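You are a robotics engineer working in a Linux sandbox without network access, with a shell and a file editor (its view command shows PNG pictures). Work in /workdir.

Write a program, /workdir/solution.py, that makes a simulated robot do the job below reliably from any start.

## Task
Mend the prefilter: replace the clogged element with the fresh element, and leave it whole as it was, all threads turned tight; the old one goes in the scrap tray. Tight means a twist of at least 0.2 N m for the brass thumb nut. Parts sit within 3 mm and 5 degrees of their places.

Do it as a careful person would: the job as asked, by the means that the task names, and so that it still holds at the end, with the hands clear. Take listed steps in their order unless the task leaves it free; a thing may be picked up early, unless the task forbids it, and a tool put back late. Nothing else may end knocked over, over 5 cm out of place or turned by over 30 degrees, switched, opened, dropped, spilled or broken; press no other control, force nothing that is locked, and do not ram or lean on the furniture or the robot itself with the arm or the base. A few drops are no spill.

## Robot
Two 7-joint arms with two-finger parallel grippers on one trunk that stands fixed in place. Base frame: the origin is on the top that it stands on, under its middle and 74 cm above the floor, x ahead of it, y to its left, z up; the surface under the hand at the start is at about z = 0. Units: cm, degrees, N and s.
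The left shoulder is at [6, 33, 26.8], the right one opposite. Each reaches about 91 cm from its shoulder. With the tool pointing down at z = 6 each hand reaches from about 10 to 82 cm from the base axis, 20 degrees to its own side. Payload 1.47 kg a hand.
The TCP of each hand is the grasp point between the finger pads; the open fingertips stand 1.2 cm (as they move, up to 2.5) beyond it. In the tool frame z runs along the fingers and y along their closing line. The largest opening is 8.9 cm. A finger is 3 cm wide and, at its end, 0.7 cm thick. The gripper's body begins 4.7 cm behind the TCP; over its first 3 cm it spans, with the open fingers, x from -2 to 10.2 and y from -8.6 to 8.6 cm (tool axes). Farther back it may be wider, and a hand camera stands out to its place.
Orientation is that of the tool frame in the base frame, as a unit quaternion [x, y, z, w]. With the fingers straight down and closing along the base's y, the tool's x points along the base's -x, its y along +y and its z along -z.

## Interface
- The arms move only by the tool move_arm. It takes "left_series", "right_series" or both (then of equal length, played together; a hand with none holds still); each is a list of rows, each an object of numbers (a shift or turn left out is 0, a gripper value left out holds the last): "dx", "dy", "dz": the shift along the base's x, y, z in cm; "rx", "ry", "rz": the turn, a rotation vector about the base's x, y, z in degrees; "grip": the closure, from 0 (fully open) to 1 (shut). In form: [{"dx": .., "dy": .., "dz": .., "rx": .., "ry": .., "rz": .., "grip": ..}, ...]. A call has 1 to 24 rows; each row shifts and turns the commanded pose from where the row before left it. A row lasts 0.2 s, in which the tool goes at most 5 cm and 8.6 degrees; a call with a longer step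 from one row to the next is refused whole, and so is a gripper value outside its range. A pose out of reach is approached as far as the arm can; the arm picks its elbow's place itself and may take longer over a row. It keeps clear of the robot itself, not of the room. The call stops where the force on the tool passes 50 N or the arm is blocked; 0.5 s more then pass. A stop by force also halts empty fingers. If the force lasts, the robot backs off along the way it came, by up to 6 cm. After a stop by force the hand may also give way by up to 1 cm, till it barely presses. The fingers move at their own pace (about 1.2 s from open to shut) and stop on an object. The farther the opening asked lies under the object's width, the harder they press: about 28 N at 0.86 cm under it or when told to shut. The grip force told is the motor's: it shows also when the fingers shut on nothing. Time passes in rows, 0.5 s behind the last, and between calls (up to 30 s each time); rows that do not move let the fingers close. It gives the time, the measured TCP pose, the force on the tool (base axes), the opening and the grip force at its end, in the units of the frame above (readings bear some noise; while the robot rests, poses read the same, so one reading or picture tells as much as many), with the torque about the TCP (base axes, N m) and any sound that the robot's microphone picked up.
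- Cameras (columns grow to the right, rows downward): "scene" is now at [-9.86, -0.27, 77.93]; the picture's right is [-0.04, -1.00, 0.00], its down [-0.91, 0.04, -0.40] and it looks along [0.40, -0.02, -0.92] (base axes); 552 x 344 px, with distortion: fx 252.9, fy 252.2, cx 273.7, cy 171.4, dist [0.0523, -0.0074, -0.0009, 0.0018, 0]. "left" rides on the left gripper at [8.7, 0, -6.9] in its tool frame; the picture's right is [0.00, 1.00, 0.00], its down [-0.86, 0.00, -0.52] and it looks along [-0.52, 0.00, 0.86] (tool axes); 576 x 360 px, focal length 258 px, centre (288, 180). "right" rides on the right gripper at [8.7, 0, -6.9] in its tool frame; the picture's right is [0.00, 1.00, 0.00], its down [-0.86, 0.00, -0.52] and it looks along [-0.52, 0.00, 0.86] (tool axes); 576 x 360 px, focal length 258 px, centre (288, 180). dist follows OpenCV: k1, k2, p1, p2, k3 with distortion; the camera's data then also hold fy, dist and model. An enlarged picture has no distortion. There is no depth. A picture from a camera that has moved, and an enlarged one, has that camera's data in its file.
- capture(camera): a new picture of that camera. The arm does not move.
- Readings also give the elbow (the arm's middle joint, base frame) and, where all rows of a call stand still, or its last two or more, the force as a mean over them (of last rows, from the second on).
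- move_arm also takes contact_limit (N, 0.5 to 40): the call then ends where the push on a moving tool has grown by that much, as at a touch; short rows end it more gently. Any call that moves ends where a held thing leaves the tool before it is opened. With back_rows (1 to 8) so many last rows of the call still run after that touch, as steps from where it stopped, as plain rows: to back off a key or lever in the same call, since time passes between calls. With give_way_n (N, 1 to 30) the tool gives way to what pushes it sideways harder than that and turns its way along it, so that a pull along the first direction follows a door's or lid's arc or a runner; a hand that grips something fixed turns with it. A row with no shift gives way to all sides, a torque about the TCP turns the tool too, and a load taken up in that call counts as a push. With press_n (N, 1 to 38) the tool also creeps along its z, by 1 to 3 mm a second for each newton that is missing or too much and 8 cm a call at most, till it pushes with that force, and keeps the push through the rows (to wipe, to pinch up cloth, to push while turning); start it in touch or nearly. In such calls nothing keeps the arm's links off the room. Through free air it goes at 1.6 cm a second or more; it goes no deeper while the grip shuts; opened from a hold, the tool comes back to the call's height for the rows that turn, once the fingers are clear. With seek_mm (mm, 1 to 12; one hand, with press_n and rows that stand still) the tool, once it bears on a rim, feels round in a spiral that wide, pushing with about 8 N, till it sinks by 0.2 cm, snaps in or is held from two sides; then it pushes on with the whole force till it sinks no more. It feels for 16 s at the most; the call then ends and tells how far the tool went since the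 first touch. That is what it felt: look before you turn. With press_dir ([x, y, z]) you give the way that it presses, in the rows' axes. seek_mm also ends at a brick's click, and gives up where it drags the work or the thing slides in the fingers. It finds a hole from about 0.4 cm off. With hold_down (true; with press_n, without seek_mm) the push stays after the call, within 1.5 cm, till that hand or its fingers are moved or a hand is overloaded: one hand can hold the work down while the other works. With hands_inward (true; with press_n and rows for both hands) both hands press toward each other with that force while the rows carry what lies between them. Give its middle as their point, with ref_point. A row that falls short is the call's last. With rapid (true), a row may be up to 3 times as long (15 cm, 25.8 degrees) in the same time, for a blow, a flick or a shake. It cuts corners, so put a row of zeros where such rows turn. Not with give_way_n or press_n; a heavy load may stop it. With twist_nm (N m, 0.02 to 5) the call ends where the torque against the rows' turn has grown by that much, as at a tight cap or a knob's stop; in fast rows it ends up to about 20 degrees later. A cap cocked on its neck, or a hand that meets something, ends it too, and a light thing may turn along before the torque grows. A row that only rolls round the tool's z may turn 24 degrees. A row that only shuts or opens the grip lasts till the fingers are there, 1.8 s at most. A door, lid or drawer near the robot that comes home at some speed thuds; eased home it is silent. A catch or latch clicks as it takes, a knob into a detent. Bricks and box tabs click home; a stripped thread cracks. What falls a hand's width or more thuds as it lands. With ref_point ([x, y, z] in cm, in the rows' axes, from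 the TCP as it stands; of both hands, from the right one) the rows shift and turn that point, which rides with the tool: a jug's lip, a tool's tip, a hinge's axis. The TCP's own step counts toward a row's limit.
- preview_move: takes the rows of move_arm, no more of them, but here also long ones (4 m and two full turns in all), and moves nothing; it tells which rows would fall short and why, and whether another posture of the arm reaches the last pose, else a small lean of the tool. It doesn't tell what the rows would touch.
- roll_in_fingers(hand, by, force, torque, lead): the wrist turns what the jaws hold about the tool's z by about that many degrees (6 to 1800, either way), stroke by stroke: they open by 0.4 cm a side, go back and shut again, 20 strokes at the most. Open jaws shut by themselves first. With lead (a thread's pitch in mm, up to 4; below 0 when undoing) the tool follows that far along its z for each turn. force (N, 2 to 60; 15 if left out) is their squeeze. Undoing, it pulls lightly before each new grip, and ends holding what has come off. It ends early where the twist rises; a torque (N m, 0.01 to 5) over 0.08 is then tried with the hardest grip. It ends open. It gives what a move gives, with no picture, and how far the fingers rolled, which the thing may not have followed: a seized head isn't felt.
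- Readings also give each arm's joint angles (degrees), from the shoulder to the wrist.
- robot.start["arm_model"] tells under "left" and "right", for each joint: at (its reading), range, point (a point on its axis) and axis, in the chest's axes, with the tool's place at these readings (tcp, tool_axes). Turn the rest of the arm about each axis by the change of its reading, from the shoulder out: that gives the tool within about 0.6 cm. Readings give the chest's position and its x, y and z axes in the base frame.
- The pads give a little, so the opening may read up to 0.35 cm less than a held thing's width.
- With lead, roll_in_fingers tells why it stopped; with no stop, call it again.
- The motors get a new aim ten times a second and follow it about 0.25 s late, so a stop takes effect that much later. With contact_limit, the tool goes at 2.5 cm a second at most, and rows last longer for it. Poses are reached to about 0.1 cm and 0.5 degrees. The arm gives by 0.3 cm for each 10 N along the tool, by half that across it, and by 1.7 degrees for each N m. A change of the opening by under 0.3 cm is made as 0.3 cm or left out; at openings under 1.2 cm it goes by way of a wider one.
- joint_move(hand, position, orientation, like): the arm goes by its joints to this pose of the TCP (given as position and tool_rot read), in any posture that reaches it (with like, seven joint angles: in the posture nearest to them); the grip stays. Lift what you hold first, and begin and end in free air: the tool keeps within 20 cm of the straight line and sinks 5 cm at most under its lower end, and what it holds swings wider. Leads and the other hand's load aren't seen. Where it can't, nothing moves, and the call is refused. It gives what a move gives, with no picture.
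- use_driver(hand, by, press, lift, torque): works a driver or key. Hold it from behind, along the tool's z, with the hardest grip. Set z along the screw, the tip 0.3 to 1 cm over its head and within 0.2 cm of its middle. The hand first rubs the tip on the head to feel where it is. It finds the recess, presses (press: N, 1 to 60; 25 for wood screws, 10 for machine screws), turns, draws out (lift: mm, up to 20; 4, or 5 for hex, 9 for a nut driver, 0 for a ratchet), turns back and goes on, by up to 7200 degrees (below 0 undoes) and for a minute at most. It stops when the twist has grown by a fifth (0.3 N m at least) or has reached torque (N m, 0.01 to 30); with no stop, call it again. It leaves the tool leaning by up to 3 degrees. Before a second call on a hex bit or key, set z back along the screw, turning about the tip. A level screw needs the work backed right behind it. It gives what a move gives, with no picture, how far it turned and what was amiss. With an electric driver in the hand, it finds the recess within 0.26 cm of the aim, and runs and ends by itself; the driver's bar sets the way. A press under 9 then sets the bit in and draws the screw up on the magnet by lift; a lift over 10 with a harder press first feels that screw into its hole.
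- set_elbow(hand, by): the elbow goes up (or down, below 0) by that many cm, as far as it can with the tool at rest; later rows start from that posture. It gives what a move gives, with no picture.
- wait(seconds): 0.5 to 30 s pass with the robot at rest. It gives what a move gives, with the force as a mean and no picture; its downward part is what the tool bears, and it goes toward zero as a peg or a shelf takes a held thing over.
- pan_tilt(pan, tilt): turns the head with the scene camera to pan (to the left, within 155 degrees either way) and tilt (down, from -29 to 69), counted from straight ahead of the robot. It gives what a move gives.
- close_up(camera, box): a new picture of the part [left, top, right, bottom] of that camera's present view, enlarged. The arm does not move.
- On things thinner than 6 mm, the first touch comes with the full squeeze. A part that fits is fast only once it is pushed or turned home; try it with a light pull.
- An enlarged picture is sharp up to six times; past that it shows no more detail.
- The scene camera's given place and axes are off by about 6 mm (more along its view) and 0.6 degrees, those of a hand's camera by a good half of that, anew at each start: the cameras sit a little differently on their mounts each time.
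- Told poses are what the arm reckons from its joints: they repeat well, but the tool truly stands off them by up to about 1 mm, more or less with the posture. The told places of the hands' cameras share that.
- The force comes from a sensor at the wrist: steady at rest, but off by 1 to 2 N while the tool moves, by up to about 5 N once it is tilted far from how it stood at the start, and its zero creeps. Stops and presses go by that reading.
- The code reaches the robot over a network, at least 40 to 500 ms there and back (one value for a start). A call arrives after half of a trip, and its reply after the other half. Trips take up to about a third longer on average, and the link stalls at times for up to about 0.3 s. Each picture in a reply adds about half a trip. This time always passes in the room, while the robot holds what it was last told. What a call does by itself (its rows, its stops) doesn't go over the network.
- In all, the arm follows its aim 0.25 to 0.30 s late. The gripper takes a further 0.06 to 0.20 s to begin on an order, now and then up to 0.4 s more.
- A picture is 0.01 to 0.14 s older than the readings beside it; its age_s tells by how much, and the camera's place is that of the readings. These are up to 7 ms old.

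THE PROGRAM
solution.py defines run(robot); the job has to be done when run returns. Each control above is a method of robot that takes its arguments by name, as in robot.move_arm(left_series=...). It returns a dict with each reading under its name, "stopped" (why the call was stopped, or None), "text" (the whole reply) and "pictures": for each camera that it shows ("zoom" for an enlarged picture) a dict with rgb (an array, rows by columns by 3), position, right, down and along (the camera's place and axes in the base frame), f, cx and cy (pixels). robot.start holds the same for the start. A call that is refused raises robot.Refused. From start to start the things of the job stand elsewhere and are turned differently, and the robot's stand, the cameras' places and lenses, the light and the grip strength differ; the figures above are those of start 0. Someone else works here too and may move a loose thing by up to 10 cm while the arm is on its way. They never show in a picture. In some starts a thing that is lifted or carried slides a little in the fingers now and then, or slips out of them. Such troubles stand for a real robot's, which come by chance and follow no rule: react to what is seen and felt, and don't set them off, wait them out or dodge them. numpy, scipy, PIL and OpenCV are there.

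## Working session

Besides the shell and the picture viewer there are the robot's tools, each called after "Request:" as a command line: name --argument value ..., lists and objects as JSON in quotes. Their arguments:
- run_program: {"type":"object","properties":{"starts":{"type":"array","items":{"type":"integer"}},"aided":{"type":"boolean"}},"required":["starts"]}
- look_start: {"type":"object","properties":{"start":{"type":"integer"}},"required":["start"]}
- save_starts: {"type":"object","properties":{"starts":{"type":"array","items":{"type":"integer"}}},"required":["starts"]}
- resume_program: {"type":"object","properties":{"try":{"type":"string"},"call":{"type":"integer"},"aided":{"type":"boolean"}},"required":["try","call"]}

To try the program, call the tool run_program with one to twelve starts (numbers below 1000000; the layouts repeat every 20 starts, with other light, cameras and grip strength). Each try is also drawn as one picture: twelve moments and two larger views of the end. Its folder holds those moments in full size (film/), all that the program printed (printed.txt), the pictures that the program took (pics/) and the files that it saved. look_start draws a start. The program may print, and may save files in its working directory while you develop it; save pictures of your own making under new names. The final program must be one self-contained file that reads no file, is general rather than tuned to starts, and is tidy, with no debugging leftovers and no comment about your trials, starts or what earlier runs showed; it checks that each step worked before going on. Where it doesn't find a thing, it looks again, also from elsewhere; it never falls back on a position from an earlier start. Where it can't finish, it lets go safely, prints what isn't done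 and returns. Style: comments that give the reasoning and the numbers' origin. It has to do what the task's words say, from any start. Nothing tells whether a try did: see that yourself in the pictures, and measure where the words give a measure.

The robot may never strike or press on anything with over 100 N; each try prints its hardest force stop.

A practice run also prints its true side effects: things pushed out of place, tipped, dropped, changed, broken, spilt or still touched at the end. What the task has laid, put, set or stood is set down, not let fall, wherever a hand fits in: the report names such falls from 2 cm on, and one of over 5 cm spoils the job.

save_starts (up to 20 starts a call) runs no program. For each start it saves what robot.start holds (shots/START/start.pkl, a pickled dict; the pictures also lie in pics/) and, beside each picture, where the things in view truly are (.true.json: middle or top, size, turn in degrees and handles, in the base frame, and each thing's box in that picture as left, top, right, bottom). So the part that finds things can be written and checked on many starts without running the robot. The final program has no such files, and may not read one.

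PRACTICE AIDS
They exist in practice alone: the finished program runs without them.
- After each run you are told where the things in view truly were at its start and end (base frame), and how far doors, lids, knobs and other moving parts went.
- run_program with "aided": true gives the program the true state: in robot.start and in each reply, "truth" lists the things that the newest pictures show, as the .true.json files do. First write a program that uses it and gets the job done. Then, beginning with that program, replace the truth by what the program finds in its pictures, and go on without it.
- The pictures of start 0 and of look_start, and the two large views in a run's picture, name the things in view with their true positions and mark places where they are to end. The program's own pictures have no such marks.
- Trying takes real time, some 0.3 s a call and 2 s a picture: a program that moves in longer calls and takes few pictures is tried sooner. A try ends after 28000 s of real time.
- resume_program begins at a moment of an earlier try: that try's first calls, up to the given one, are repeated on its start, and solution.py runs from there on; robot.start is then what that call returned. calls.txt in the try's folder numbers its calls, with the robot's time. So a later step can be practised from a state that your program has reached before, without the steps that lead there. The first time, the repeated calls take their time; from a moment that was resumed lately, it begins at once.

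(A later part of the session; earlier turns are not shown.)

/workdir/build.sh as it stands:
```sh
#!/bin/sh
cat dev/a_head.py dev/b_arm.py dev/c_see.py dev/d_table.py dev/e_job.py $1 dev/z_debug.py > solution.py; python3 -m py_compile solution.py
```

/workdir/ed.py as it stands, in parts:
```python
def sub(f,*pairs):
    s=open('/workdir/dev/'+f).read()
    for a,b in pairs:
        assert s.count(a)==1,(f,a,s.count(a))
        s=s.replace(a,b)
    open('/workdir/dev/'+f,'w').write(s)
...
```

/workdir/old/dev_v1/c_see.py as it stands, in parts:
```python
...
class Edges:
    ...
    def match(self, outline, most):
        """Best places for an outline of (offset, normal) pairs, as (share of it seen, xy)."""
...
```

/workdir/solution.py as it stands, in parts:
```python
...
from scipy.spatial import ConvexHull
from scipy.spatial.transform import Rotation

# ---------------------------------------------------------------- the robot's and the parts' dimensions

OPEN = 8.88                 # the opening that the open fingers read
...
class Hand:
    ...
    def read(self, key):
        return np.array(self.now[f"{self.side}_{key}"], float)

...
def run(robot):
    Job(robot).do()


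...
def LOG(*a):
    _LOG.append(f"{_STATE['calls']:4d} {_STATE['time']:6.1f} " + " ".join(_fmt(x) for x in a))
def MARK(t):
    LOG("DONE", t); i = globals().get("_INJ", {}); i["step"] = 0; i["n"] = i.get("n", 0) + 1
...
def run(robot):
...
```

```bash
cd /workdir && sed -n 1,400p dev/e_job.py
```

```text
# ---------------------------------------------------------------- getting about

class Grip(NamedTuple):
    """How a thing is taken. With a `turn` the hand leans back by that much before it sets the thing down."""
    aim: Aim
    width: float
    soft: bool
    turn: float = 0.0
    square: bool = False    # upright, from above and on its middle: fit for putting it into the filter

    opening = property(lambda self: self.width + 1.8)

    def resembles(self, other):
        return self.width == other.width and abs(self.aim.phi - other.aim.phi) < 35 and abs(self.aim.lean - other.aim.lean) < 30


class Mover:
    """Moves the working hand, and what it holds, over the table without touching anything."""

    RIGHT_ASIDE = np.array([30.0, -14.0, 42.0])     # out of the head camera's view of the table
    # The left arm rests swung round to the back; it gets there high and clear of the table's things.
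    LEFT_WAY = [Aim(np.array([36.0, 48.0, 36.0]), 27.0), Aim(np.array([11.0, 82.0, 32.0]), 85.0),
                Aim(np.array([-22.0, 78.0, 32.0]), 122.0)]

    def __init__(self, robot):
        self.robot, self.table = robot, Table()
        self.left, self.right = (Hand(robot, side, self.table.wall_gaps) for side in ("left", "right"))
        self.hand, self.load, self.grip = self.right, None, None

    def shape(self, opening, lean):
        """Points on the hand and its load, in the tool frame."""
        cargo = [self.grip.aim.local(self.load.hull())] if self.load else []
        return np.vstack([hand_shape(opening, lean), *cargo])

    def rolls(self, xy, angle=0.0, every=15):
        """The values of phi that the wrist allows at xy, at steps from a bearing."""
        rolls = [self.hand.roll_to(angle + turn, xy) for turn in range(0, 360, every)]
        return [phi for phi in rolls if abs(phi - self.hand.outward(xy)) <= WRIST_RANGE + 12]

    def strain(self, aim, shape, but=(), hand=None):
        """A cost for a pose: the room that it lacks of 3 cm, and how near it takes the arm to its limits.

        A touch counts more, most of all one of the gripper's body: a fingertip that lands early may still grip.
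        """
        hand = hand or self.hand
        stretch = max(0.0, apart(aim.carry([0, 0, -WRIST_BACK]), SHOULDER[hand.side]) - 65.0)
        roll, gaps = abs(aim.phi - hand.outward(aim.pos)), self.table.gaps(aim.carry(shape), but)
        spins = aim.lean > FAR_LEAN and 1 < roll < 40   # the wrist passes its dead centre well only in the arm's plane
        return (max(0.0, 3.0 - gaps.min()) + max(0.0, -gaps.min()) + 3.0 * max(0.0, 0.3 - gaps[shape[:, 2] < 0].min())
                + 10.0 * (spins or hand.cramped(aim)) + 0.3 * stretch + 0.002 * roll + 0.1 * max(0.0, roll - WRIST_RANGE + 5))

    def route(self, entry, goal):
        """Poses that lead up and across to over `entry`, if the arm can follow them and go on to the goal."""
        hand, table, start = self.hand, self.table, self.hand.pose
        shape = self.shape(max(hand.width, 6.6), max(start.lean, goal.lean))
        to_wall = min(1.0, table.wall_gaps(start.carry(shape)).min() - 0.1)
        detour = Aim(at(Table.MIDDLE, 0), hand.outward(Table.MIDDLE))
        for via in ([], [entry._replace(pos=start.pos)], [start._replace(pos=entry.pos)], [detour]):
            way = [start, *via, entry]
            passed = [a.toward(b, share).at_height(0) for a, b in zip(way, way[1:]) for share in np.linspace(0, 1, 16)]
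            swept = np.vstack([aim.carry(shape) for aim in passed])
            z = CRUISE - FINGER_TIP - swept[:, 2].min()
            while table.room(swept + [0, 0, z], ("mast", "shoulders", "walls")) < 1.0:  # the arm minds the robot itself
                z += 2.0
            way = [aim.at_height(max(z, aim.pos[2])) for aim in way]
            passed = [aim.at_height(z) for aim in passed[1:]] + [entry, goal]
            if (all(abs(aim.phi - hand.outward(aim.pos)) < WRIST_RANGE + 12 for aim in via)
                    and not any(hand.cramped(aim) for aim in passed)
                    and table.wall_gaps(swept).min() > to_wall and hand.reaches([*way, entry, goal])):
                return way
        return None

    def go_over(self, goals, opening=None, backs=(0.0,)):
        """Go to over the first goal in reach, or over a pose that far back along the tool; gives its number.

        The hand travels upright to a goal with a far lean, and takes up the lean by the joints.
        """
        hand = self.hand
        if hand.pose.lean > FAR_LEAN:
            self.straighten()
        for (index, goal), back in itertools.product(enumerate(goals[:30]), backs):
            entry = goal.backed(back)
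            if goal.lean > FAR_LEAN:
                descent, start = [*map(entry.at_height, np.linspace(HIGH, entry.pos[2], 5)), goal], hand.upright(entry)
                way = not any(map(hand.cramped, descent)) and hand.posture(*descent) and self.route(start, start)
            else:
                way = self.route(entry, goal)
            if way:
                LOG("go_over", index, goal, "z", way[-1].pos[2], len(way))
                hand.move(way[0])
                for aim in way[1:]:
                    hand.move(aim, opening)
                if abs(hand.joints[4]) > 10 and abs(hand.pose.lean) < 5:    # the elbow has swung out sideways
                    hand.raise_elbow()
                if goal.lean > FAR_LEAN:
                    hand.repose(entry.at_height(HIGH))
                return index
        raise OutOfReach("the place is out of reach")

    def straighten(self):
        """After a lean, rise and bring the arm back to its usual posture."""
        hand = self.hand
        hand.feel(at(hand.aim, max(hand.aim[2], 12.0)), 10.0, 2.0)
        hand.head_for(hand.pose.at_height(max(hand.aim[2], HIGH)))
        hand.repose(hand.upright(hand.pose))

    def lower(self, pos):
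        if self.hand.feel(pos, 8.0, 2.0):
            raise Trouble("something is in the hand's way")

    def rise_clear(self):
        """Rise over everything. At the end of its reach the hand must first come in."""
        hand, height = self.hand, max(LEAFLET_TOP + 9.5, self.hand.aim[2])
        if not hand.reaches([hand.pose.at_height(height)]):
            inside = Table.MIDDLE if hand is self.right else Table.MIDDLE + [0, 18]
            with contextlib.suppress(OutOfReach):
                self.go_over([Aim(at(inside, z), hand.outward(inside)) for z in (height, hand.aim[2], CRUISE)])
        hand.head_for(hand.pose.at_height(height))

    def rest_left(self, phi):
        self.left.move(self.LEFT_WAY[0]._replace(phi=phi))
        for aim in self.LEFT_WAY[1:]:
            self.left.repose(aim)
        self.hand = self.right

    def stand_aside(self):
        """Both arms out of the head camera's view, the right one in its usual posture."""
        aside = Aim(self.RIGHT_ASIDE, self.right.outward(self.RIGHT_ASIDE))
        if self.hand is self.left:
            self.rise_clear()
            self.rest_left(self.LEFT_WAY[0].phi)
        if np.linalg.norm(self.right.aim - aside.pos) > 1:
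            self.rise_clear()
            self.right.head_for(aside)
            self.right.repose(aside)

    def use(self, hand):
        if hand is not self.hand and not self.load:
            self.stand_aside()
            self.hand = hand
            for aim in self.LEFT_WAY[1::-1] if hand is self.left else []:
                hand.repose(aim)

    def choose_hand(self, xy, slack=0.0, other=False):
        """Go on with the hand that reaches a place better, or with the `other` one if it is not far behind."""
        lead = self.right.awkward(xy, slack) - self.left.awkward(xy, slack)
        self.use(self.left if (lead > 0) != (other and abs(lead) < 8.0) else self.right)


# ---------------------------------------------------------------- finding things

class Finder(Mover):
    """Measures the filter and the tray, and finds the loose parts wherever and however they lie."""

    def __init__(self, robot):
        super().__init__(robot)
        self.head, self.first_view = HeadCamera(robot, self.table.screens), None
        self.cameras = {hand: HandCamera(robot, hand, self.table.screens) for hand in (self.left, self.right)}
        self.nuts = [Thing(f"{which} nut", NUT, "home") for which in ("first", "second")]
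        self.cover, self.old = Thing("cover", COVER, "home"), Thing("clogged element", CLOGGED, "home")
        self.fresh = Thing("fresh element", FRESH, "aside")
        self.things = [*self.nuts, self.cover, self.old, self.fresh]
        self.studs, self.attempt = None, 0

    camera = property(lambda self: self.cameras[self.hand])
    centre = property(lambda self: np.mean(self.studs, 0))
    axis = property(lambda self: bearing(self.studs[1] - self.studs[0]))
    tray = property(lambda self: self.table.blocks["tray"][0])

    def viewpoints(self, point, z, back):
        """Costs and poses for looking at a point. The camera looks inward, so the hand best stands `back` from it."""
        self.choose_hand(point, slack=8.0)
        shape, options = hand_shape(self.hand.width), []
        for phi in self.rolls(point, 7 * self.attempt, 20):
            for shift in itertools.product((back, 12.0, -3.0), (0.0, -8.0, 8.0)):
                aim = Aim(at(point[:2] + np.array(shift) @ axes(phi), z), phi)
                hidden = self.table.room(np.linspace(point, aim.carry(CAMERA), 12)[1:], ("walls", "studs")) < 0
                options.append((self.strain(aim, shape) + 0.07 * apart(shift, (back, 0)) + 0.5 * hidden, aim))
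        return options

    def look_round(self, xy):
        """A wide picture of a place from 26 cm up, with the square to search in it; none where no hand gets there."""
        try:
            self.go_over(cheapest(self.viewpoints(at(xy, 3.0), 26.0, 8.0)))
        except OutOfReach:
            return
        yield self.camera.look(at(xy, 0), 19.0), xy, 14.0

    def outlooks(self, near=None):
        """Pictures to search, each with the middle and half side of its square: by the head, then by a hand."""
        if near is not None:
            yield from self.look_round(near)
        self.stand_aside()
        yield self.head.look(at(Table.MIDDLE, 0), 28.0), Table.MIDDLE, 26.0
        for shift in sorted(itertools.product((13, -13, 39), (13, -13, 39, -39)), key=np.linalg.norm):
            xy = Table.MIDDLE + shift
            if self.table.edge_gaps(xy) > -4.0 and not all(hand.awkward(xy, 8.0) for hand in self.cameras):
                yield from self.look_round(xy)

    def changes(self, colour):
        """The head's pictures of the places where it sees this colour and did not see it at first."""
        self.stand_aside()
        now, before = (Plan(view, Table.MIDDLE, 1.5, 60.0, 0.3) for view in (self.head.look(), self.first_view))
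        gain = cv2.GaussianBlur(now.maps[colour] - cv2.dilate(before.maps[colour], np.ones((3, 3))), (0, 0), 1.5)
        count, labels = cv2.connectedComponents(np.uint8((gain > 0.4) & (self.table.edge_gaps(now.points) > -3.0)))
        patches = sorted((now.points[labels == label] for label in range(1, count)), key=len, reverse=True)
        for point in (patch.mean(0) for patch in patches[:8] if len(patch) > 8):    # a quarter of a nut's outline
            yield self.head.look(point, 12.0), point[:2], 5.0

    def survey(self):
        self.stand_aside()
        self.robot.pan_tilt(pan=8, tilt=62)
        wide = self.head.look()
        self.table.chart(wide)
        rough = next((pair for outlook in self.outlooks() for pair in find_nut_pairs(*outlook)), None)
        if rough is None:
            raise Lost("the filter is not in sight")
        self.measure_studs(rough)
        shift = at(self.centre - np.mean(rough, 0), 0)   # the hand's camera now tells how far the head's is off
        self.head.shift += shift
        self.first_view = wide.placed(wide.origin + shift, wide.axes)
        self.table.chart(self.first_view)
        self.table.note_filter(self.studs)
        for nut, stud in zip(self.nuts, self.studs):
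            nut.stand(stud, BAR_TOP)
        for thing in (self.cover, self.old):
            thing.stand(self.centre, SOCKET_FLOOR, self.axis - 90)
        for thing in self.things[:-1]:
            self.table.note(thing)
        self.search_tray()
        self.fresh.pose = next((pose for outlook in self.outlooks() for _, pose in self.guesses(self.fresh, *outlook)), None)
        if self.fresh.pose is None:
            raise Lost("the fresh element is not in sight")
        self.table.note(self.fresh)
        LOG("survey", self.centre, self.axis, self.tray, self.fresh.pose, shift)

    def measure_studs(self, studs):
        """The parts fit with 1 mm of play, so the studs and the camera's mount are measured from many rolls."""
        self.stand_aside()
        hand, camera, centre, sightings = self.hand, self.camera, np.mean(studs, 0), []
        outward = hand.outward(centre)

        def sight(index, half):
            view = camera.look(at(studs[index], NUT_TOP), NUT.head.radius + half + 0.4)
            for disc in find_discs(view, studs[index], half, NUT_TOP, NUT.head.radius, 0.55)[:1]:
                sightings.append((index, hand.pos, hand.rot, view.axes @ (at(disc.xy, NUT_TOP) - view.origin)))

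        hand.move(Aim(at(centre, 36), outward + 60), OPEN)
        hand.move(hand.pose.at_height(24))
        hand.repose(Aim(hand.aim, outward + 60))
        for turn in (60, -30):
            hand.move(Aim(hand.aim, outward + turn))
            sight(0, 3.0)
            sight(1, 3.0)
        if {s[0] for s in sightings} != {0, 1}:
            raise Trouble("the nuts are not where the head saw them")
        studs, miss = camera.calibrate(sightings, studs)
        for index, turns in enumerate([(-55, 25, 105), (105, 25, -55)]):
            for turn in turns:
                hand.move(Aim(at(studs[index], 18.0), outward + turn))
                sight(index, 0.8)
        self.studs, miss = camera.calibrate(sightings, studs)
        LOG("studs", self.studs, miss, len(sightings), camera.mount, apart(*self.studs))
        if len(sightings) < 7 or miss > 0.12 or abs(apart(*self.studs) - STUD_SPAN) > 0.25:
            raise Trouble("the sightings of the nuts disagree")

    def search_tray(self, last=None):
        """Note where the tray is; it is looked for round its last place first."""
        for view, xy, half in self.outlooks(last):
            found = find_tray(view, xy, half + 8)
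            if found:
                LOG("tray", found)
                return self.table.note_tray(*found)
        raise Lost("the tray is not in sight")

    def guesses(self, thing, view, xy, half):
        """Scored poses of the thing that this picture suggests and that no other thing explains, the best first."""
        kind = thing.kind
        found = guess_poses(view, kind, xy, half, 0.0, kind.rests + kind.leans * (self.attempt > 0))
        if apart(xy, self.centre) < half + 9:
            found += [guess for floor, reach, tilts in kind.perches
                      for guess in guess_poses(view, kind, self.centre, reach, floor, tilts)]
        others = [other.pose[:3] for other in self.things if other is not thing and other.pose is not None
                  and other.place != "astray" and COVER not in (kind, other.kind)]
        found = [(score - self.table.doubt(kind, pose), pose) for score, pose in found
                 if all(apart(pose, view.cast(other, pose[2])) > 1.5 for other in others)]
        LOG("  guesses", thing.name, xy, half, [(s, p[:5].round(1)) for s, p in sorted(found, key=lambda f: -f[0])[:3]])
        return sorted((guess for guess in found if guess[0] > -0.2), key=lambda guess: -guess[0])

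    def leads(self, thing):
        """Poses worth a close look: its last one, then what has changed on the table, then any likeness."""
        tried = [thing.pose]
        yield thing.pose
        searches = ([outlook] for outlook in self.outlooks(thing.xy))
        for outlooks in itertools.chain([self.changes(thing.kind.head.colour)], searches):
            guesses, spent = [guess for outlook in outlooks for guess in self.guesses(thing, *outlook)], len(tried)
            for score, pose in sorted(guesses, key=lambda guess: -guess[0]):
                if score > -0.14 and len(tried) < spent + 2 and all(apart(pose, other) > 2.5 for other in tried):
                    tried.append(pose)
                    yield pose

    def examine(self, thing, lead):
        """Look at a place from two sides, best 20 cm apart; gives the best score and pose for the thing there."""
        kind, views, half = thing.kind, [], 2.0 + 0.2 * thing.kind.size
        costs, aims = zip(*self.viewpoints(lead[:3], CRUISE + 0.6 * (kind.size - NUT.size), 4.0))
        eyes = np.array([aim.carry(CAMERA) for aim in aims])
        pairs = np.add.outer(costs, costs) + 0.15 * np.maximum(20 - np.linalg.norm(eyes[:, None] - eyes, axis=-1), 0)
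        order = np.argsort(pairs.min(1) + [1e-5 * abs(aim.phi - self.hand.pose.phi) for aim in aims])
        for _ in range(2):
            try:
                order = np.argsort(pairs[order[self.go_over([aims[k] for k in order])]])
            except OutOfReach:
                return -1.0, lead
            views.append(self.camera.look(lead[:3], half + 1.1 * kind.size + 1.0))
            if kind.head.colour == "yellow":    # the leaflet's white margin cannot pass for it, but it may lie there
                views[-1].screens = []
        return self.fit(thing, views, lead)

    def fit(self, thing, views, lead):
        half, fits = 2.0 + 0.2 * thing.kind.size, []
        for order in (views, views[::-1]):
            guesses = [pose for _, pose in self.guesses(thing, order[0], lead[:2], half) if apart(pose, lead) < half + 4]
            fits += [refine_pose(order, thing.kind, pose, self.table.doubt) for pose in guesses[:4]]
        score, pose = max(fits, key=lambda fit: fit[0], default=(-1.0, lead))
        LOG("examine", thing.name, getattr(self, "hand", None) and self.hand.side, score, pose, TRUTH(thing, pose), [(s, round(p[4])) for s, p in sorted(fits, key=lambda f: -f[0])[1:]])
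        return score, pose

    def locate(self, thing):
        """A true match mostly scores 0.1 to 0.35 over chance; a lesser one counts only if none is better."""
        self.table.blocks.pop(thing.name, None)
        best = (-1.0, None)
        for count, lead in enumerate(self.leads(thing)):
            fit = self.examine(thing, lead)
            if fit[0] > -0.05 and apart(fit[1], lead) > 1.5:    # at the window's edge only a part may have matched
                fit = max(fit, self.examine(thing, fit[1]), key=lambda fit: fit[0])
            best = max(best, fit, key=lambda fit: fit[0])
            if best[0] > max(0.1 - 0.025 * count, 0.02):
                break
        if best[0] < 0:
            raise Lost(f"the {thing.name} is not in sight")
        pose = thing.pose = best[1]
        # On the bare table a thing can only rest in a few ways, which is surer than the fit.
        hull, tilt = thing.hull(), thing.kind.nearest_rest(pose[4])
        alone = self.table.room(hull * [1, 1, 0], ("walls",)) > 0.3
        if alone or (abs(pose[2] - thing.kind.level(tilt)) < 0.5 and abs(pose[4] - tilt) < 12):
            thing.stand(pose, 0.0, pose[3], tilt)
        self.table.note(thing)


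# ---------------------------------------------------------------- taking and putting

class Handler(Finder):
    """Picks parts up, stands fallen ones up again, sets them down and fits them."""

    # For each way of resting: the hand's lean as it grips, and its turn. At -33 degrees the camera is 1.4 cm
    # over the table, and at 62 the gripper's body is as near to it. What stands on its head is first laid down.
    RIGHTING = {50: [(-15, 50)], 90: [(-33, 90)], 130: [(-22, 40)], 180: [(-33, 90), (-15, 77)]}
    BACK = 5.5      # this far back along the tool, the fingers are clear of any of the parts

    def __init__(self, robot):
        super().__init__(robot)
        self.blocked = []   # spots where a thing could not be put down, or stood up

    def holds(self, thing, righting):
        """All ways to take the thing, each with a cost. Those that only carry it into the open cost more."""
        kind, (angle, tilt), right = thing.kind, thing.pose[3:5], self.hand is self.right
        top, floor = thing.point(kind.height), max(thing.hull()[:, 2].min(), 0.0)
        symmetric = kind.round and (thing.upright or tilt == 180)

        def around(point, phi, lean, aside=0.0):
            """The aim whose pads get round this point, while the fingertips stay 0.2 cm over the floor."""
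            cos, sin = abs(unit(lean))
            aim = Aim(Aim(point, phi, lean).carry([aside, 0, 0]), phi, lean)
            depth = max(0.8, (floor + 0.2 + FINGER_TIP * cos + FINGER_HALF_WIDTH * sin - aim.pos[2]) / cos)
            return [aim.backed(depth)] if depth < FINGER_TIP + 0.05 else []

        if thing.upright:
            square = right and (thing.place == "home" or (floor < 0.01 and tilt == 0))
            for phi in self.rolls(top, angle + 90, 15 if kind.round else 180):
                yield 0.0, Grip(Aim(top + [0, 0, kind.above], phi), 2 * kind.head.radius, kind.head.soft, square=square)
                if not (kind.round or square):      # a cover that hangs askew is held more surely by its bowl
                    yield -0.3, Grip(Aim(thing.point(kind.body.high), phi), 2 * kind.body.radius, kind.body.soft)
        if not kind.round and 60 < tilt < 115:      # the lying cover can also be pinched by an end of its bar
            bar = kind.head
            for phi, end in itertools.product(self.rolls(top, angle + 90, 180), (-4.3, 4.3)):
                point = kind.placed([0, end, (bar.low + bar.high) / 2], thing.pose)
                yield from ((2.5, Grip(aim, bar.high - bar.low, False)) for aim in around(point, phi, 0))
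        for phi in self.rolls(top, angle, 15 if symmetric or kind is NUT else 90 if kind.round else 180):
            off = 0.0 if symmetric else abs(wrap(phi - angle))
            skew = min(off, 180 - off)
            endwise = kind is not NUT and skew > 45
            point = thing.point(kind.height / 2 if endwise else kind.waist)
            grip = Grip(None, kind.height if endwise else 2 * kind.body.radius, kind.body.soft)
            ways = list(itertools.product((0, -25, 25, 45), [0], (0.0, -1.0, 1.0) if kind.round else [0.0]))
            if righting and right and (off < 1 or (tilt == 180 and skew < 1)):
                ways += [(lean, turn, 0.0) for lean, turn in self.RIGHTING.get(tilt, [])]
            for lean, turn, aside in ways:
                under_bar = not kind.round and abs(wrap(lean + (tilt if off < 90 else -tilt))) < 55
                cost = 0.0 if turn else (2.3 if thing.place == "aside" else 1.5) + 0.01 * abs(lean) + 0.3 * (skew > 1) + 0.5 * abs(aside)
```

```bash
cd /workdir && sed -n 400,800p dev/e_job.py
```

```text
                cost = 0.0 if turn else (2.3 if thing.place == "aside" else 1.5) + 0.01 * abs(lean) + 0.3 * (skew > 1) + 0.5 * abs(aside)
                yield from ((cost, grip._replace(aim=aim, turn=turn)) for aim in around(point, phi, lean, aside) if not under_bar)

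    def grips(self, thing, righting):
        """The ways to take the thing, the best first; those like one that has just failed come later."""
        options = [(cost + self.strain(grip.aim, hand_shape(grip.opening, grip.aim.lean), (thing.name, "tray"))
                    + sum(map(grip.resembles, thing.misses)), grip)
                   for cost, grip in self.holds(thing, righting)]
        LOG("  grips", [(c, round(g.aim.phi - self.hand.outward(thing.xy)), g.aim.lean, g.turn) for c, g in sorted(options, key=lambda o: o[0])[:4]])
        if not options:
            raise OutOfReach(f"there is no way to grip the {thing.name}")
        return cheapest(options)

    def centred(self, thing, grip):
        """The grip on an upright thing, corrected by a last, close look at its top."""
        kind, top, phi = thing.kind, thing.point(thing.kind.height), grip.aim.phi
        found = []
        for end in [0] if kind.round else [-STUD_SPAN / 2, STUD_SPAN / 2]:
            guess, radius = top[:2] + end * unit(phi), kind.head.radius if kind.round else HOLE_RADIUS
            view = self.camera.look(at(guess, top[2]), radius + 1.2)
            found += find_discs(view, guess, 0.8, top[2], radius, 0.5, 0.12 if kind.round else 0.2)[:1]
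        LOG("centred", thing.name, top, found)
        if len(found) < 2 - kind.round:
            raise Trouble(f"the {thing.name} is no longer where it was seen")
        if not kind.round:
            phi += wrap(bearing(found[1].xy - found[0].xy) - phi)
        thing.stand(np.mean([disc.xy for disc in found], 0), 0.0, phi - 90)
        return grip._replace(aim=Aim(at(thing.xy, grip.aim.pos[2]), phi))

    def hold(self, thing, grip):
        """Note that the fingers have the thing, if their opening shows it."""
        hand = self.hand
        if not max(0.7, (grip.width - 0.3) * grip.soft) < hand.width < grip.width + 0.8:
            raise Trouble(f"the fingers missed the {thing.name}")
        hand.held, thing.misses = hand.width, []
        self.load, self.grip = thing, grip._replace(square=grip.square and abs(hand.width - grip.width) < 0.3)
        self.table.blocks.pop(thing.name, None)

    def take(self, thing, righting):
        measured = thing.place == "home"
        self.choose_hand(thing.xy, other=self.attempt % 4 == 3 and bool(thing.misses) and not measured)
        hand, grips = self.hand, self.grips(thing, righting)
        thing.misses.append(grips[0])
        grip = grips[self.go_over([g.aim for g in grips], grips[0].opening + 1.0, (self.BACK, 12.0))]
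        thing.misses[-1], thing.place = grip, "astray" if measured else thing.place
        self.lower(grip.aim.backed(self.BACK - 1.0 * (grip.square and thing.kind is COVER)).pos)  # to see both its holes
        if grip.square and not measured:
            grip = self.centred(thing, grip)
        hand.move(grip.aim.backed(np.linalg.norm(hand.aim - grip.aim.pos)), grip.opening)
        if grip.square:
            self.lower(grip.aim.backed(3.0).pos)
            hand.settle(grip.aim.backed(3.0))
        if hand.feel(grip.aim.pos, 6.0, 0.35):
            # Next to the plate a fingertip comes to rest on it, up to 1 cm early; the pads still reach the thing.
            if np.linalg.norm(hand.pos - grip.aim.pos) > 1.0:
                raise Trouble("something is in the fingers' way")
            hand.play([{"dz": 0.2}])
            grip = grip._replace(aim=hand.pose, turn=0.0, square=False)
        hand.grip(grip.width - 0.56 if grip.soft else 0.0)     # 16 N on the pleats, else all 28 N
        LOG("grip", thing.name, hand.width, hand.force, grip.square, grip.turn, hand.joints.round())
        self.hold(thing, grip)
        if hand.feel(hand.aim + [0, 0, 3.5], 12.0):
            self.let_go("astray")
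            raise Trouble(f"the {thing.name} is caught")

    def let_go(self, place):
        hand, thing, self.load = self.hand, self.load, None
        thing.place = place
        self.table.note(thing)
        hand.grip(self.grip.opening)
        hand.feel(hand.pose.backed(self.BACK).pos, 10.0, 2.0)

    def put_down(self, spots, floor, place, sways=(0,)):
        """Set the load down at the spot, and with the roll and extra lean, for which the costs are least."""
        hand, thing, grip, kind = self.hand, self.load, self.grip, self.load.kind
        tilt = kind.nearest_rest(thing.pose[4] - grip.turn)
        heading = 0.0 if grip.turn else thing.pose[3] - grip.aim.phi    # of its tilt, from the hand's phi
        middle, empty, options = grip.aim.local(thing.pose[:3]), hand_shape(grip.opening), []
        for sway, (cost, xy) in itertools.product(sways, spots):
            lean = grip.aim.lean + grip.turn + sway
            shape = self.shape(grip.opening, lean)
            for phi in self.rolls(xy, hand.outward(xy)):
                aim = Aim(np.zeros(3), phi, lean)
                aim = aim._replace(pos=at(xy - aim.carry(middle)[:2], floor - aim.carry(shape)[:, 2].min()))
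                total = cost + 0.15 * abs(sway) + self.strain(aim, shape, ("tray",))
                if tilt and place == "aside":       # it should lie so that the next grip can stand it up
                    righting = Aim(at(xy, 3.0), self.right.roll_to(phi + heading, xy), -33.0)
                    total += 1.5 * self.strain(righting, empty, hand=self.right)
                options.append((total, aim))
        aims = cheapest(options)
        self.blocked.append(aims[0].carry(middle)[:2])      # till it has worked
        aim = aims[self.go_over(aims)]
        self.blocked[-1] = aim.carry(middle)[:2]
        slack = 1.3 if grip.square else 3.0     # after a rough grip it may hang lower than reckoned
        if hand.feel(aim.pos + [0, 0, slack + 0.3], 8.0, 2.0) or not hand.feel(aim.pos - [0, 0, 1.3], 3.0, 0.2):
            raise Trouble("the table is not where it was expected")
        LOG("put_down", thing.name, hand.side, aim.carry(middle), hand.pos[2] - aim.pos[2], aim.phi - hand.outward(aim.pos), aim.lean, hand.joints.round(), min(o[0] for o in options))
        thing.stand(self.blocked.pop(), floor, aim.phi + heading, tilt)
        self.let_go(place)
        if aim.lean:
            self.straighten()

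    def park(self):
        """Put the load aside on the table; the left hand keeps clear of the waiting right one."""
        avoid = [(xy, 10.0) for xy in self.blocked[-3:]] + [(self.RIGHT_ASIDE[:2], 19.0)] * (self.hand is self.left)
        self.put_down(self.table.free_spots(self.load, avoid, self.right.awkward), 0.0, "aside")

    def insert(self, xy, foot, rolls, entry, slack):
        """Lower the load from `entry` cm over its seat till it touches within `slack` of it; gives that height.

        The play is only about 0.12 cm, so where it lands on a rim the places around are tried. They lie
        mostly along the fingers' width, since the grip centres a thing the other way.
        """
        hand, kind, shape = self.hand, self.load.kind, hand_shape(self.grip.opening)
        seat = at(xy, foot + kind.height + kind.above)
        aims = cheapest((self.strain(Aim(seat, phi), shape, ("filter",)), Aim(seat, phi)) for phi in rolls)
        aim = aims[self.go_over(aims)]
        for peck in [(0, 0), (0.17, 0), (-0.17, 0), (0, 0.15), (0, -0.15), (0.34, 0), (-0.34, 0)]:
            over = Aim(seat + at(np.array(peck) @ axes(aim.phi), entry), aim.phi)
            self.lower(over.pos)
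            hand.settle(over)
            touched = hand.feel(at(hand.aim, seat[2] - 0.8), 5.0, 0.2)
            LOG("insert", self.load.name, peck, touched, hand.pos[2] - seat[2], hand.force)
            if touched and hand.pos[2] < seat[2] + slack:
                return hand.pos[2] - seat[2]
            hand.feel(at(hand.aim, over.pos[2]), 15.0)
        raise Trouble(f"the {self.load.name} does not go in")


# ---------------------------------------------------------------- the nuts

class Threader(Handler):
    """Turns the thumb nuts, stroke by stroke, with the wrist following the thread."""

    NUT_OPENING = 3.6
    LEAD = PITCH * STROKE / 360     # how far one stroke moves a nut

    def __init__(self, robot):
        super().__init__(robot)
        self.seats = {}     # for each stud, what the camera reads for the height of a tight nut

    def first_roll(self, stud):
        """The phi from which an undoing stroke on this stud has most room."""
        shape, pos = hand_shape(self.NUT_OPENING), at(self.studs[stud], NUT_TOP + NUT.above)
        but = ("studs", *(thing.name for thing in self.things))
        starts = self.hand.outward(pos) + np.arange(-WRIST_RANGE, WRIST_RANGE - STROKE + 1, 7.0)
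        return min(starts, key=lambda phi: max(self.strain(Aim(pos, phi + turn), shape, but)
                                               for turn in np.linspace(0, STROKE, 9)))

    def come_to_nut(self, stud, phi):
        aim = Aim(at(self.studs[stud], NUT_TOP + NUT.above), phi)
        self.go_over([aim], self.NUT_OPENING)
        self.lower(aim.pos + [0, 0, 2.8])
        if self.hand.feel(aim.pos, 6.0, 0.35):
            raise Trouble("something is in the fingers' way")

    def nut_rise(self, stud):
        """How far the nut between the open fingers stands over its seat, by its rim's shift along the view."""
        xy, guess = self.studs[stud], self.hand.pos[2] - NUT.above + 0.25
        view = self.camera.look(at(xy, guess), 2.6)
        discs = find_discs(view, xy, 0.65, guess, NUT.head.radius, 0.45)    # this leaves the disc's lower rim out
        if not discs:
            raise Trouble("there is no nut on the stud")
        away = xy - view.origin[:2]
        share = (discs[0].xy - view.origin[:2]) @ away / (away @ away)
        top = view.origin[2] - (view.origin[2] - guess) / share
        return top - self.seats.setdefault(stud, top)

    def roll(self, angle, pitch):
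        count = max(1, math.ceil(abs(angle) / 23.01))
        return [{"rz": angle / count, "dz": pitch * angle / count / 360}] * count

    def stroke(self, stud, rise, phi, angle, pitch=PITCH, after=()):
        """Swing the open fingers back to phi, shut them on the nut and turn it."""
        hand, aim = self.hand, Aim(at(self.studs[stud], NUT_TOP + NUT.above + rise), phi)
        back = phi - hand.pose.phi
        if hand.width < self.NUT_OPENING - 0.4 or abs(back) > 2:
            relax = {"dz": float(min(0.0, aim.pos[2] - hand.aim[2]))}
            hand.play([relax, {"grip": closure(self.NUT_OPENING)}, *self.roll(back, 0.0)])
        trim = as_row(aim.pos - hand.pos, aim.rot * hand.rot.inv())
        if hand.play([trim, {"grip": 1.0}, *self.roll(angle, pitch), *after]):
            raise Trouble("the nut could not be turned")
        if abs(hand.width - 2 * NUT.head.radius) > 0.3:
            raise Trouble("the fingers missed the nut")

    def unscrew(self, nut, stud):
        """After each stroke the hand rises 0.3 cm: the thread pulls back with 3 to 7 N, a free nut does not."""
        self.use(self.right)
        hand, phi, nut.place = self.hand, self.first_roll(stud), "astray"
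        self.come_to_nut(stud, phi + STROKE)
        rise, unloaded = self.nut_rise(stud), hand.force[2]
        for count in range(24):     # the thread holds for some 14 strokes
            self.stroke(stud, min(rise + count * self.LEAD, 0.8), phi, STROKE, after=[{"dz": 0.3}, {}, {}, {}])
            if hand.force[2] > unloaded - 2.5 and not hand.feel(at(hand.aim, STUD_TOP + 3.6), 6.0, 0.2):
                LOG("unscrewed", count + 1, rise, hand.width)
                nut.stand(hand.aim, hand.aim[2] - NUT.above - NUT.height)
                return self.hold(nut, Grip(hand.pose, 2 * NUT.head.radius, False, square=True))
        raise Trouble("the nut does not come off")

    def run_down(self, stud):
        """Start the nut in the hand on its stud and turn it down to just over its seat.

        The thread begins 0.65 cm over the seat; a nut that lands on the stud's end stops at 1.0 or more.
        """
        hand, nut, phi = self.hand, self.load, self.first_roll(stud) + STROKE
        self.insert(self.studs[stud], BAR_TOP, [phi], 2.2, 0.88)
        hand.play([{"dz": -0.08}, *self.roll(-STROKE, PITCH)])
        self.load, nut.place = None, "astray"
        nut.stand(self.studs[stud], BAR_TOP)
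        before = math.inf
        while True:
            hand.grip(self.NUT_OPENING)
            rise = self.nut_rise(stud)
            LOG("rise", rise)
            if rise < 0.04 or rise > before - 0.04:
                break
            before, angle = rise, min(360 * (rise - 0.025) / PITCH, 4 * STROKE)
            count = math.ceil(angle / STROKE)
            for k in range(count):
                self.stroke(stud, rise - k * self.LEAD, phi, -angle / count)
        if abs(rise) > 0.15:
            raise Trouble("the nut does not run down to its seat")
        nut.place = "home"
        self.table.note(nut)

    def twist(self, stud):
        """Turn the nut on till the pads slip round it; gives the twist that it then bears.

        The twist swings as the pads pass over the knurls, so it is read through one knurl's 30 degrees.
        """
        self.use(self.right)
        hand, phi = self.hand, self.first_roll(stud) + STROKE
        self.come_to_nut(stud, phi)
        zero, twists = hand.read("ft_torque")[2], []
        self.stroke(stud, 0.0, phi, 40 - STROKE, pitch=0.0)
        for _ in range(10):
            hand.play([{"rz": -3.0}])
            twists.append(hand.read("ft_torque")[2] - zero)
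        hand.grip(self.NUT_OPENING)
        rise = self.nut_rise(stud)
        LOG("twist", stud, zero, np.array(twists), np.mean(sorted(twists)[-3:]), rise)
        if abs(rise) > 0.15:
            raise Trouble("a nut is not on its seat")
        return float(np.mean(sorted(twists)[-3:]))


# ---------------------------------------------------------------- the job

class Job(Threader):
    """The steps. Each can be repeated after any mishap, since it starts from where its part then is."""

    ATTEMPTS, SEARCHES = 12, 3

    def lift(self, thing, righting=True):
        if thing.place != "home":
            self.locate(thing)
        studs = [k for k, xy in enumerate(self.studs) if apart(thing.xy, xy) < 0.6 and thing.pose[2] > BAR_TOP]
        if thing.kind is NUT and studs:
            self.unscrew(thing, studs[0])
        else:
            self.take(thing, righting)

    def put_aside(self, thing):
        if thing.place != "aside":
            self.lift(thing)
            self.park()

    def fetch(self, thing, square=True):
        """Get the thing into the right hand. From standing on its head in a corner, a square grip takes three regrips."""
        for _ in range(5):
            self.lift(thing, square)
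            if self.hand is self.right and (self.grip.square or not square):
                return
            if not (thing.upright or self.grip.turn):
                self.blocked.append(thing.xy)
            self.park()
        raise Trouble(f"the {thing.name} does not stand up")

    def in_tray(self, thing):
        hull = thing.hull()
        return self.tray.gap(hull * [1, 1, 0]).max() < 0.3 and hull[:, 2].min() < TRAY_FLOOR + 1.0

    def scrap(self):
        old = self.old
        if len(old.misses) > 2 and self.in_tray(old):   # it fell in by itself, and lies where no fingers fit
            old.place = "tray"
        if old.place != "tray":
            self.fetch(old, square=False)
            self.search_tray(self.tray.xy)
            tray = self.tray
            spots = [(0.3 * math.hypot(*shift), tray.xy + np.array(shift) @ axes(tray.angle))
                     for shift in itertools.product((0, -2, 2, -3.8, 3.8), (0, -2.2, 2.2))]
            self.put_down(spots, TRAY_FLOOR, "tray", (0, -12, -24))    # leaning, the hand reaches nearer to its shoulder
        self.search_tray(self.tray.xy)
        self.locate(old)
        if not self.in_tray(old):
            old.place = "astray"
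            raise Trouble("the clogged element is not inside the tray")

    def check_seat(self, thing, tolerance):
        self.locate(thing)
        off = thing.pose[:3] - at(self.centre, SOCKET_FLOOR + thing.kind.height / 2)
        if abs(off[2]) > tolerance or math.hypot(*off[:2]) > 0.6 or not thing.upright:
            thing.place = "astray"
            raise Trouble(f"the {thing.name} is not on its seat")

    def fit_element(self):
        fresh = self.fresh
        if fresh.place != "home":
            self.fetch(fresh)
            self.insert(self.centre, SOCKET_FLOOR, self.rolls(self.centre), 3.0, 1.1)   # the spigot stands 1.5 cm high
            fresh.stand(self.centre, SOCKET_FLOOR)
            self.let_go("home")
        self.check_seat(fresh, 0.6)

    def fit_cover(self):
        """On the studs' ends the cover would stop 2.4 cm high, and with its bowl on the socket's lip 0.5 cm."""
        cover = self.cover
        if cover.place == "astray":     # in its fall it may have hit the element
            self.put_aside(cover)
        if self.attempt and cover.place != "home":
            self.fit_element()
        self.fetch(cover)
        high = self.insert(self.centre, SOCKET_FLOOR, self.rolls(self.centre, self.axis, 180), 6.0, 1.3)
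        cover.stand(self.centre, SOCKET_FLOOR, self.axis - 90)
        self.let_go("home")
        if high > 0.3:      # it may only have slid in the fingers
            self.check_seat(cover, 0.3)

    def fit_nut(self, stud):
        self.fetch(self.nuts[stud])
        self.run_down(stud)

    def tighten(self):
        """Tightening one nut eases the other, so both are tried in turn till both bear over 0.2 N m."""
        for done in range(6):
            if min([self.twist(stud) for stud in (1, 0)]) > 0.22 and done:
                return
        raise Trouble("the nuts do not get tight")

    def regroup(self):
        """After a mishap: set down what is still held, or else open the fingers and rise."""
        hand = self.hand
        if self.load and hand.held:
            return self.park()
        if self.load:
            self.load.stand(hand.pos, 0.0)
            self.load.place, self.load = "astray", None
        hand.grip(max(hand.width + 1.0, 4.4))
        if hand.aim[2] < CRUISE:
            hand.feel(hand.pose.backed(self.BACK).pos, 10.0, 2.0)
        if abs(hand.pose.lean) > 5:
            self.straighten()
        if self.attempt > 1:    # whatever keeps going wrong, it may be the arm's posture
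            self.stand_aside()

    def persist(self, step):
        """Repeat a step till it works; tells if it has."""
        searches = 0
        for self.attempt in range(self.ATTEMPTS):
            try:
                if self.attempt:
                    self.regroup()
                step()
                return True
            except (Trouble, self.robot.Refused) as trouble:
                LOG("TROUBLE", trouble)
                print(f"Setback: {trouble}")
                searches += isinstance(trouble, Lost)
                if searches == self.SEARCHES:
                    break
        return False

    def do(self):
        steps = {
            "move the left arm away": lambda: self.rest_left(self.left.pose.phi + (-70 if self.left.joints[6] > 0 else 90)),
            "find the filter, the tray and the fresh element": self.survey,
            "take the first nut off": lambda: self.put_aside(self.nuts[0]),
            "take the second nut off": lambda: self.put_aside(self.nuts[1]),
            "take the cover off": lambda: self.put_aside(self.cover),
            "put the clogged element in the tray": self.scrap,
            "fit the fresh element": self.fit_element,
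            "fit the cover": self.fit_cover,
            "fit the first nut": lambda: self.fit_nut(0),
            "fit the second nut": lambda: self.fit_nut(1),
            "tighten the nuts": self.tighten,
            "see that the clogged element is still in the tray": self.scrap,
        }
        left = list(steps)
        while left and self.persist(steps[left[0]]):
            MARK(left[0])
            left.pop(0)
        self.persist(self.regroup)
        self.persist(self.stand_aside)
        print("Not done: " + "; ".join(left) + "." if left else "The filter is mended.")


def run(robot):
    Job(robot).do()
```

```bash
cd /workdir && cat ed.py && cat > final.py <<'EOF'
import re, subprocess
src = "".join(open(f"dev/{n}.py").read() for n in ("a_head", "b_arm", "c_see", "d_table", "e_job"))
lines = [l for l in src.split("\n") if not re.match(r"\s*(LOG|MARK)\(", l)]
text = "\n".join(lines)
text = re.sub(r"\n{4,}", "\n\n\n", text)
text = re.sub(r"\n+(# -{20,} )", r"\n\n\n\1", text).replace("import Rotation\n\n\n#", "import Rotation\n\n#")
assert "LOG" not in text.replace("CLOGGED", "") and "TRUTH" not in text and "MARK" not in text
open("solution.py", "w").write(text.rstrip("\n") + "\n")
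subprocess.run(["python3", "-m", "py_compile", "solution.py"], check=True)
EOF
python3 final.py && wc -l solution.py && awk 'length>120 {print FILENAME": "FNR": "length}' solution.py | wc -l && awk 'length>120 {print FNR": "length": "$0}' solution.py; python3 -m pyflakes solution.py 2>&1 | head
```

```text
def sub(f,*pairs):
    s=open('/workdir/dev/'+f).read()
    for a,b in pairs:
        assert s.count(a)==1,(f,a,s.count(a))
        s=s.replace(a,b)
    open('/workdir/dev/'+f,'w').write(s)
def block(f,a,b,new):
    s=open('/workdir/dev/'+f).read()
    i=s.index(a); j=s.index(b,i) if b else len(s)
    open('/workdir/dev/'+f,'w').write(s[:i]+new+s[j:])
1701 solution.py
19
177: 122:     return Kind(parts, [], [0, 90, 180], [40, 140], [(SOCKET_FLOOR, 3.0, [0, 90, 180])], above=-0.3, waist=2.8, step=0.45)
272: 122:         """By how much a place is too near or too far for an upright grip, behind the head's mast, or by the other arm."""
379: 125:         return Aim(at(shoulder + np.clip(apart(aim.pos, shoulder), 34.0, 60.0) * unit(self.outward(aim.pos)), HIGH), aim.phi)
387: 121:         limits, mirror, outward = (model["range"] + [10, -10]).T, -1 if self.side == "left" else 1, self.outward(aim.pos)
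558: 122:             stencils[part.colour] = stencils.get(part.colour, 0) + (labels == k + 1) * (1 + 2.0 * (part.colour == "blue"))
605: 126:         return np.mean([plan.score(kind, p) for plan in plans]) - doubt(kind, p) - 0.001 * abs(p[4] - kind.nearest_rest(p[4]))
661: 123:         if seen >= 0.8 * share and abs(size / radius - 1) < tolerance and all(apart(middle, d.xy) > radius for d in discs):
898: 121:         """What a match loses where a thing cannot rest: 0.1 for each cm that it floats, sinks in or is off the table."""
902: 121:         return 0.1 * max(0.0, min(floor - 0.2, room - 0.6), -floor - 0.2, -room - 1.0, -self.edge_gaps(hull).min() - 3.0)
934: 128:         return self.width == other.width and abs(self.aim.phi - other.aim.phi) < 35 and abs(self.aim.lean - other.aim.lean) < 30
970: 126:                 + 10.0 * (spins or hand.cramped(aim)) + 0.3 * stretch + 0.002 * roll + 0.1 * max(0.0, roll - WRIST_RANGE + 5))
1150: 125:         self.fresh.pose = next((pose for outlook in self.outlooks() for _, pose in self.guesses(self.fresh, *outlook)), None)
1237: 121:             guesses = [pose for _, pose in self.guesses(thing, order[0], lead[:2], half) if apart(pose, lead) < half + 4]
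1313: 137:                 cost = 0.0 if turn else (2.3 if thing.place == "aside" else 1.5) + 0.01 * abs(lean) + 0.3 * (skew > 1) + 0.5 * abs(aside)
1314: 130:                 yield from ((cost, grip._replace(aim=aim, turn=turn)) for aim in around(point, phi, lean, aside) if not under_bar)
1356: 121:         self.lower(grip.aim.backed(self.BACK - 1.0 * (grip.square and thing.kind is COVER)).pos)  # to see both its holes
1573: 122:         """Get the thing into the right hand. From standing on its head in a corner, a square grip takes three regrips."""
1597: 121:             self.put_down(spots, TRAY_FLOOR, "tray", (0, -12, -24))    # leaning, the hand reaches nearer to its shoulder
1679: 124:             "move the left arm away": lambda: self.rest_left(self.left.pose.phi + (-70 if self.left.joints[6] > 0 else 90)),
python3.13: No module named pyflakes
```

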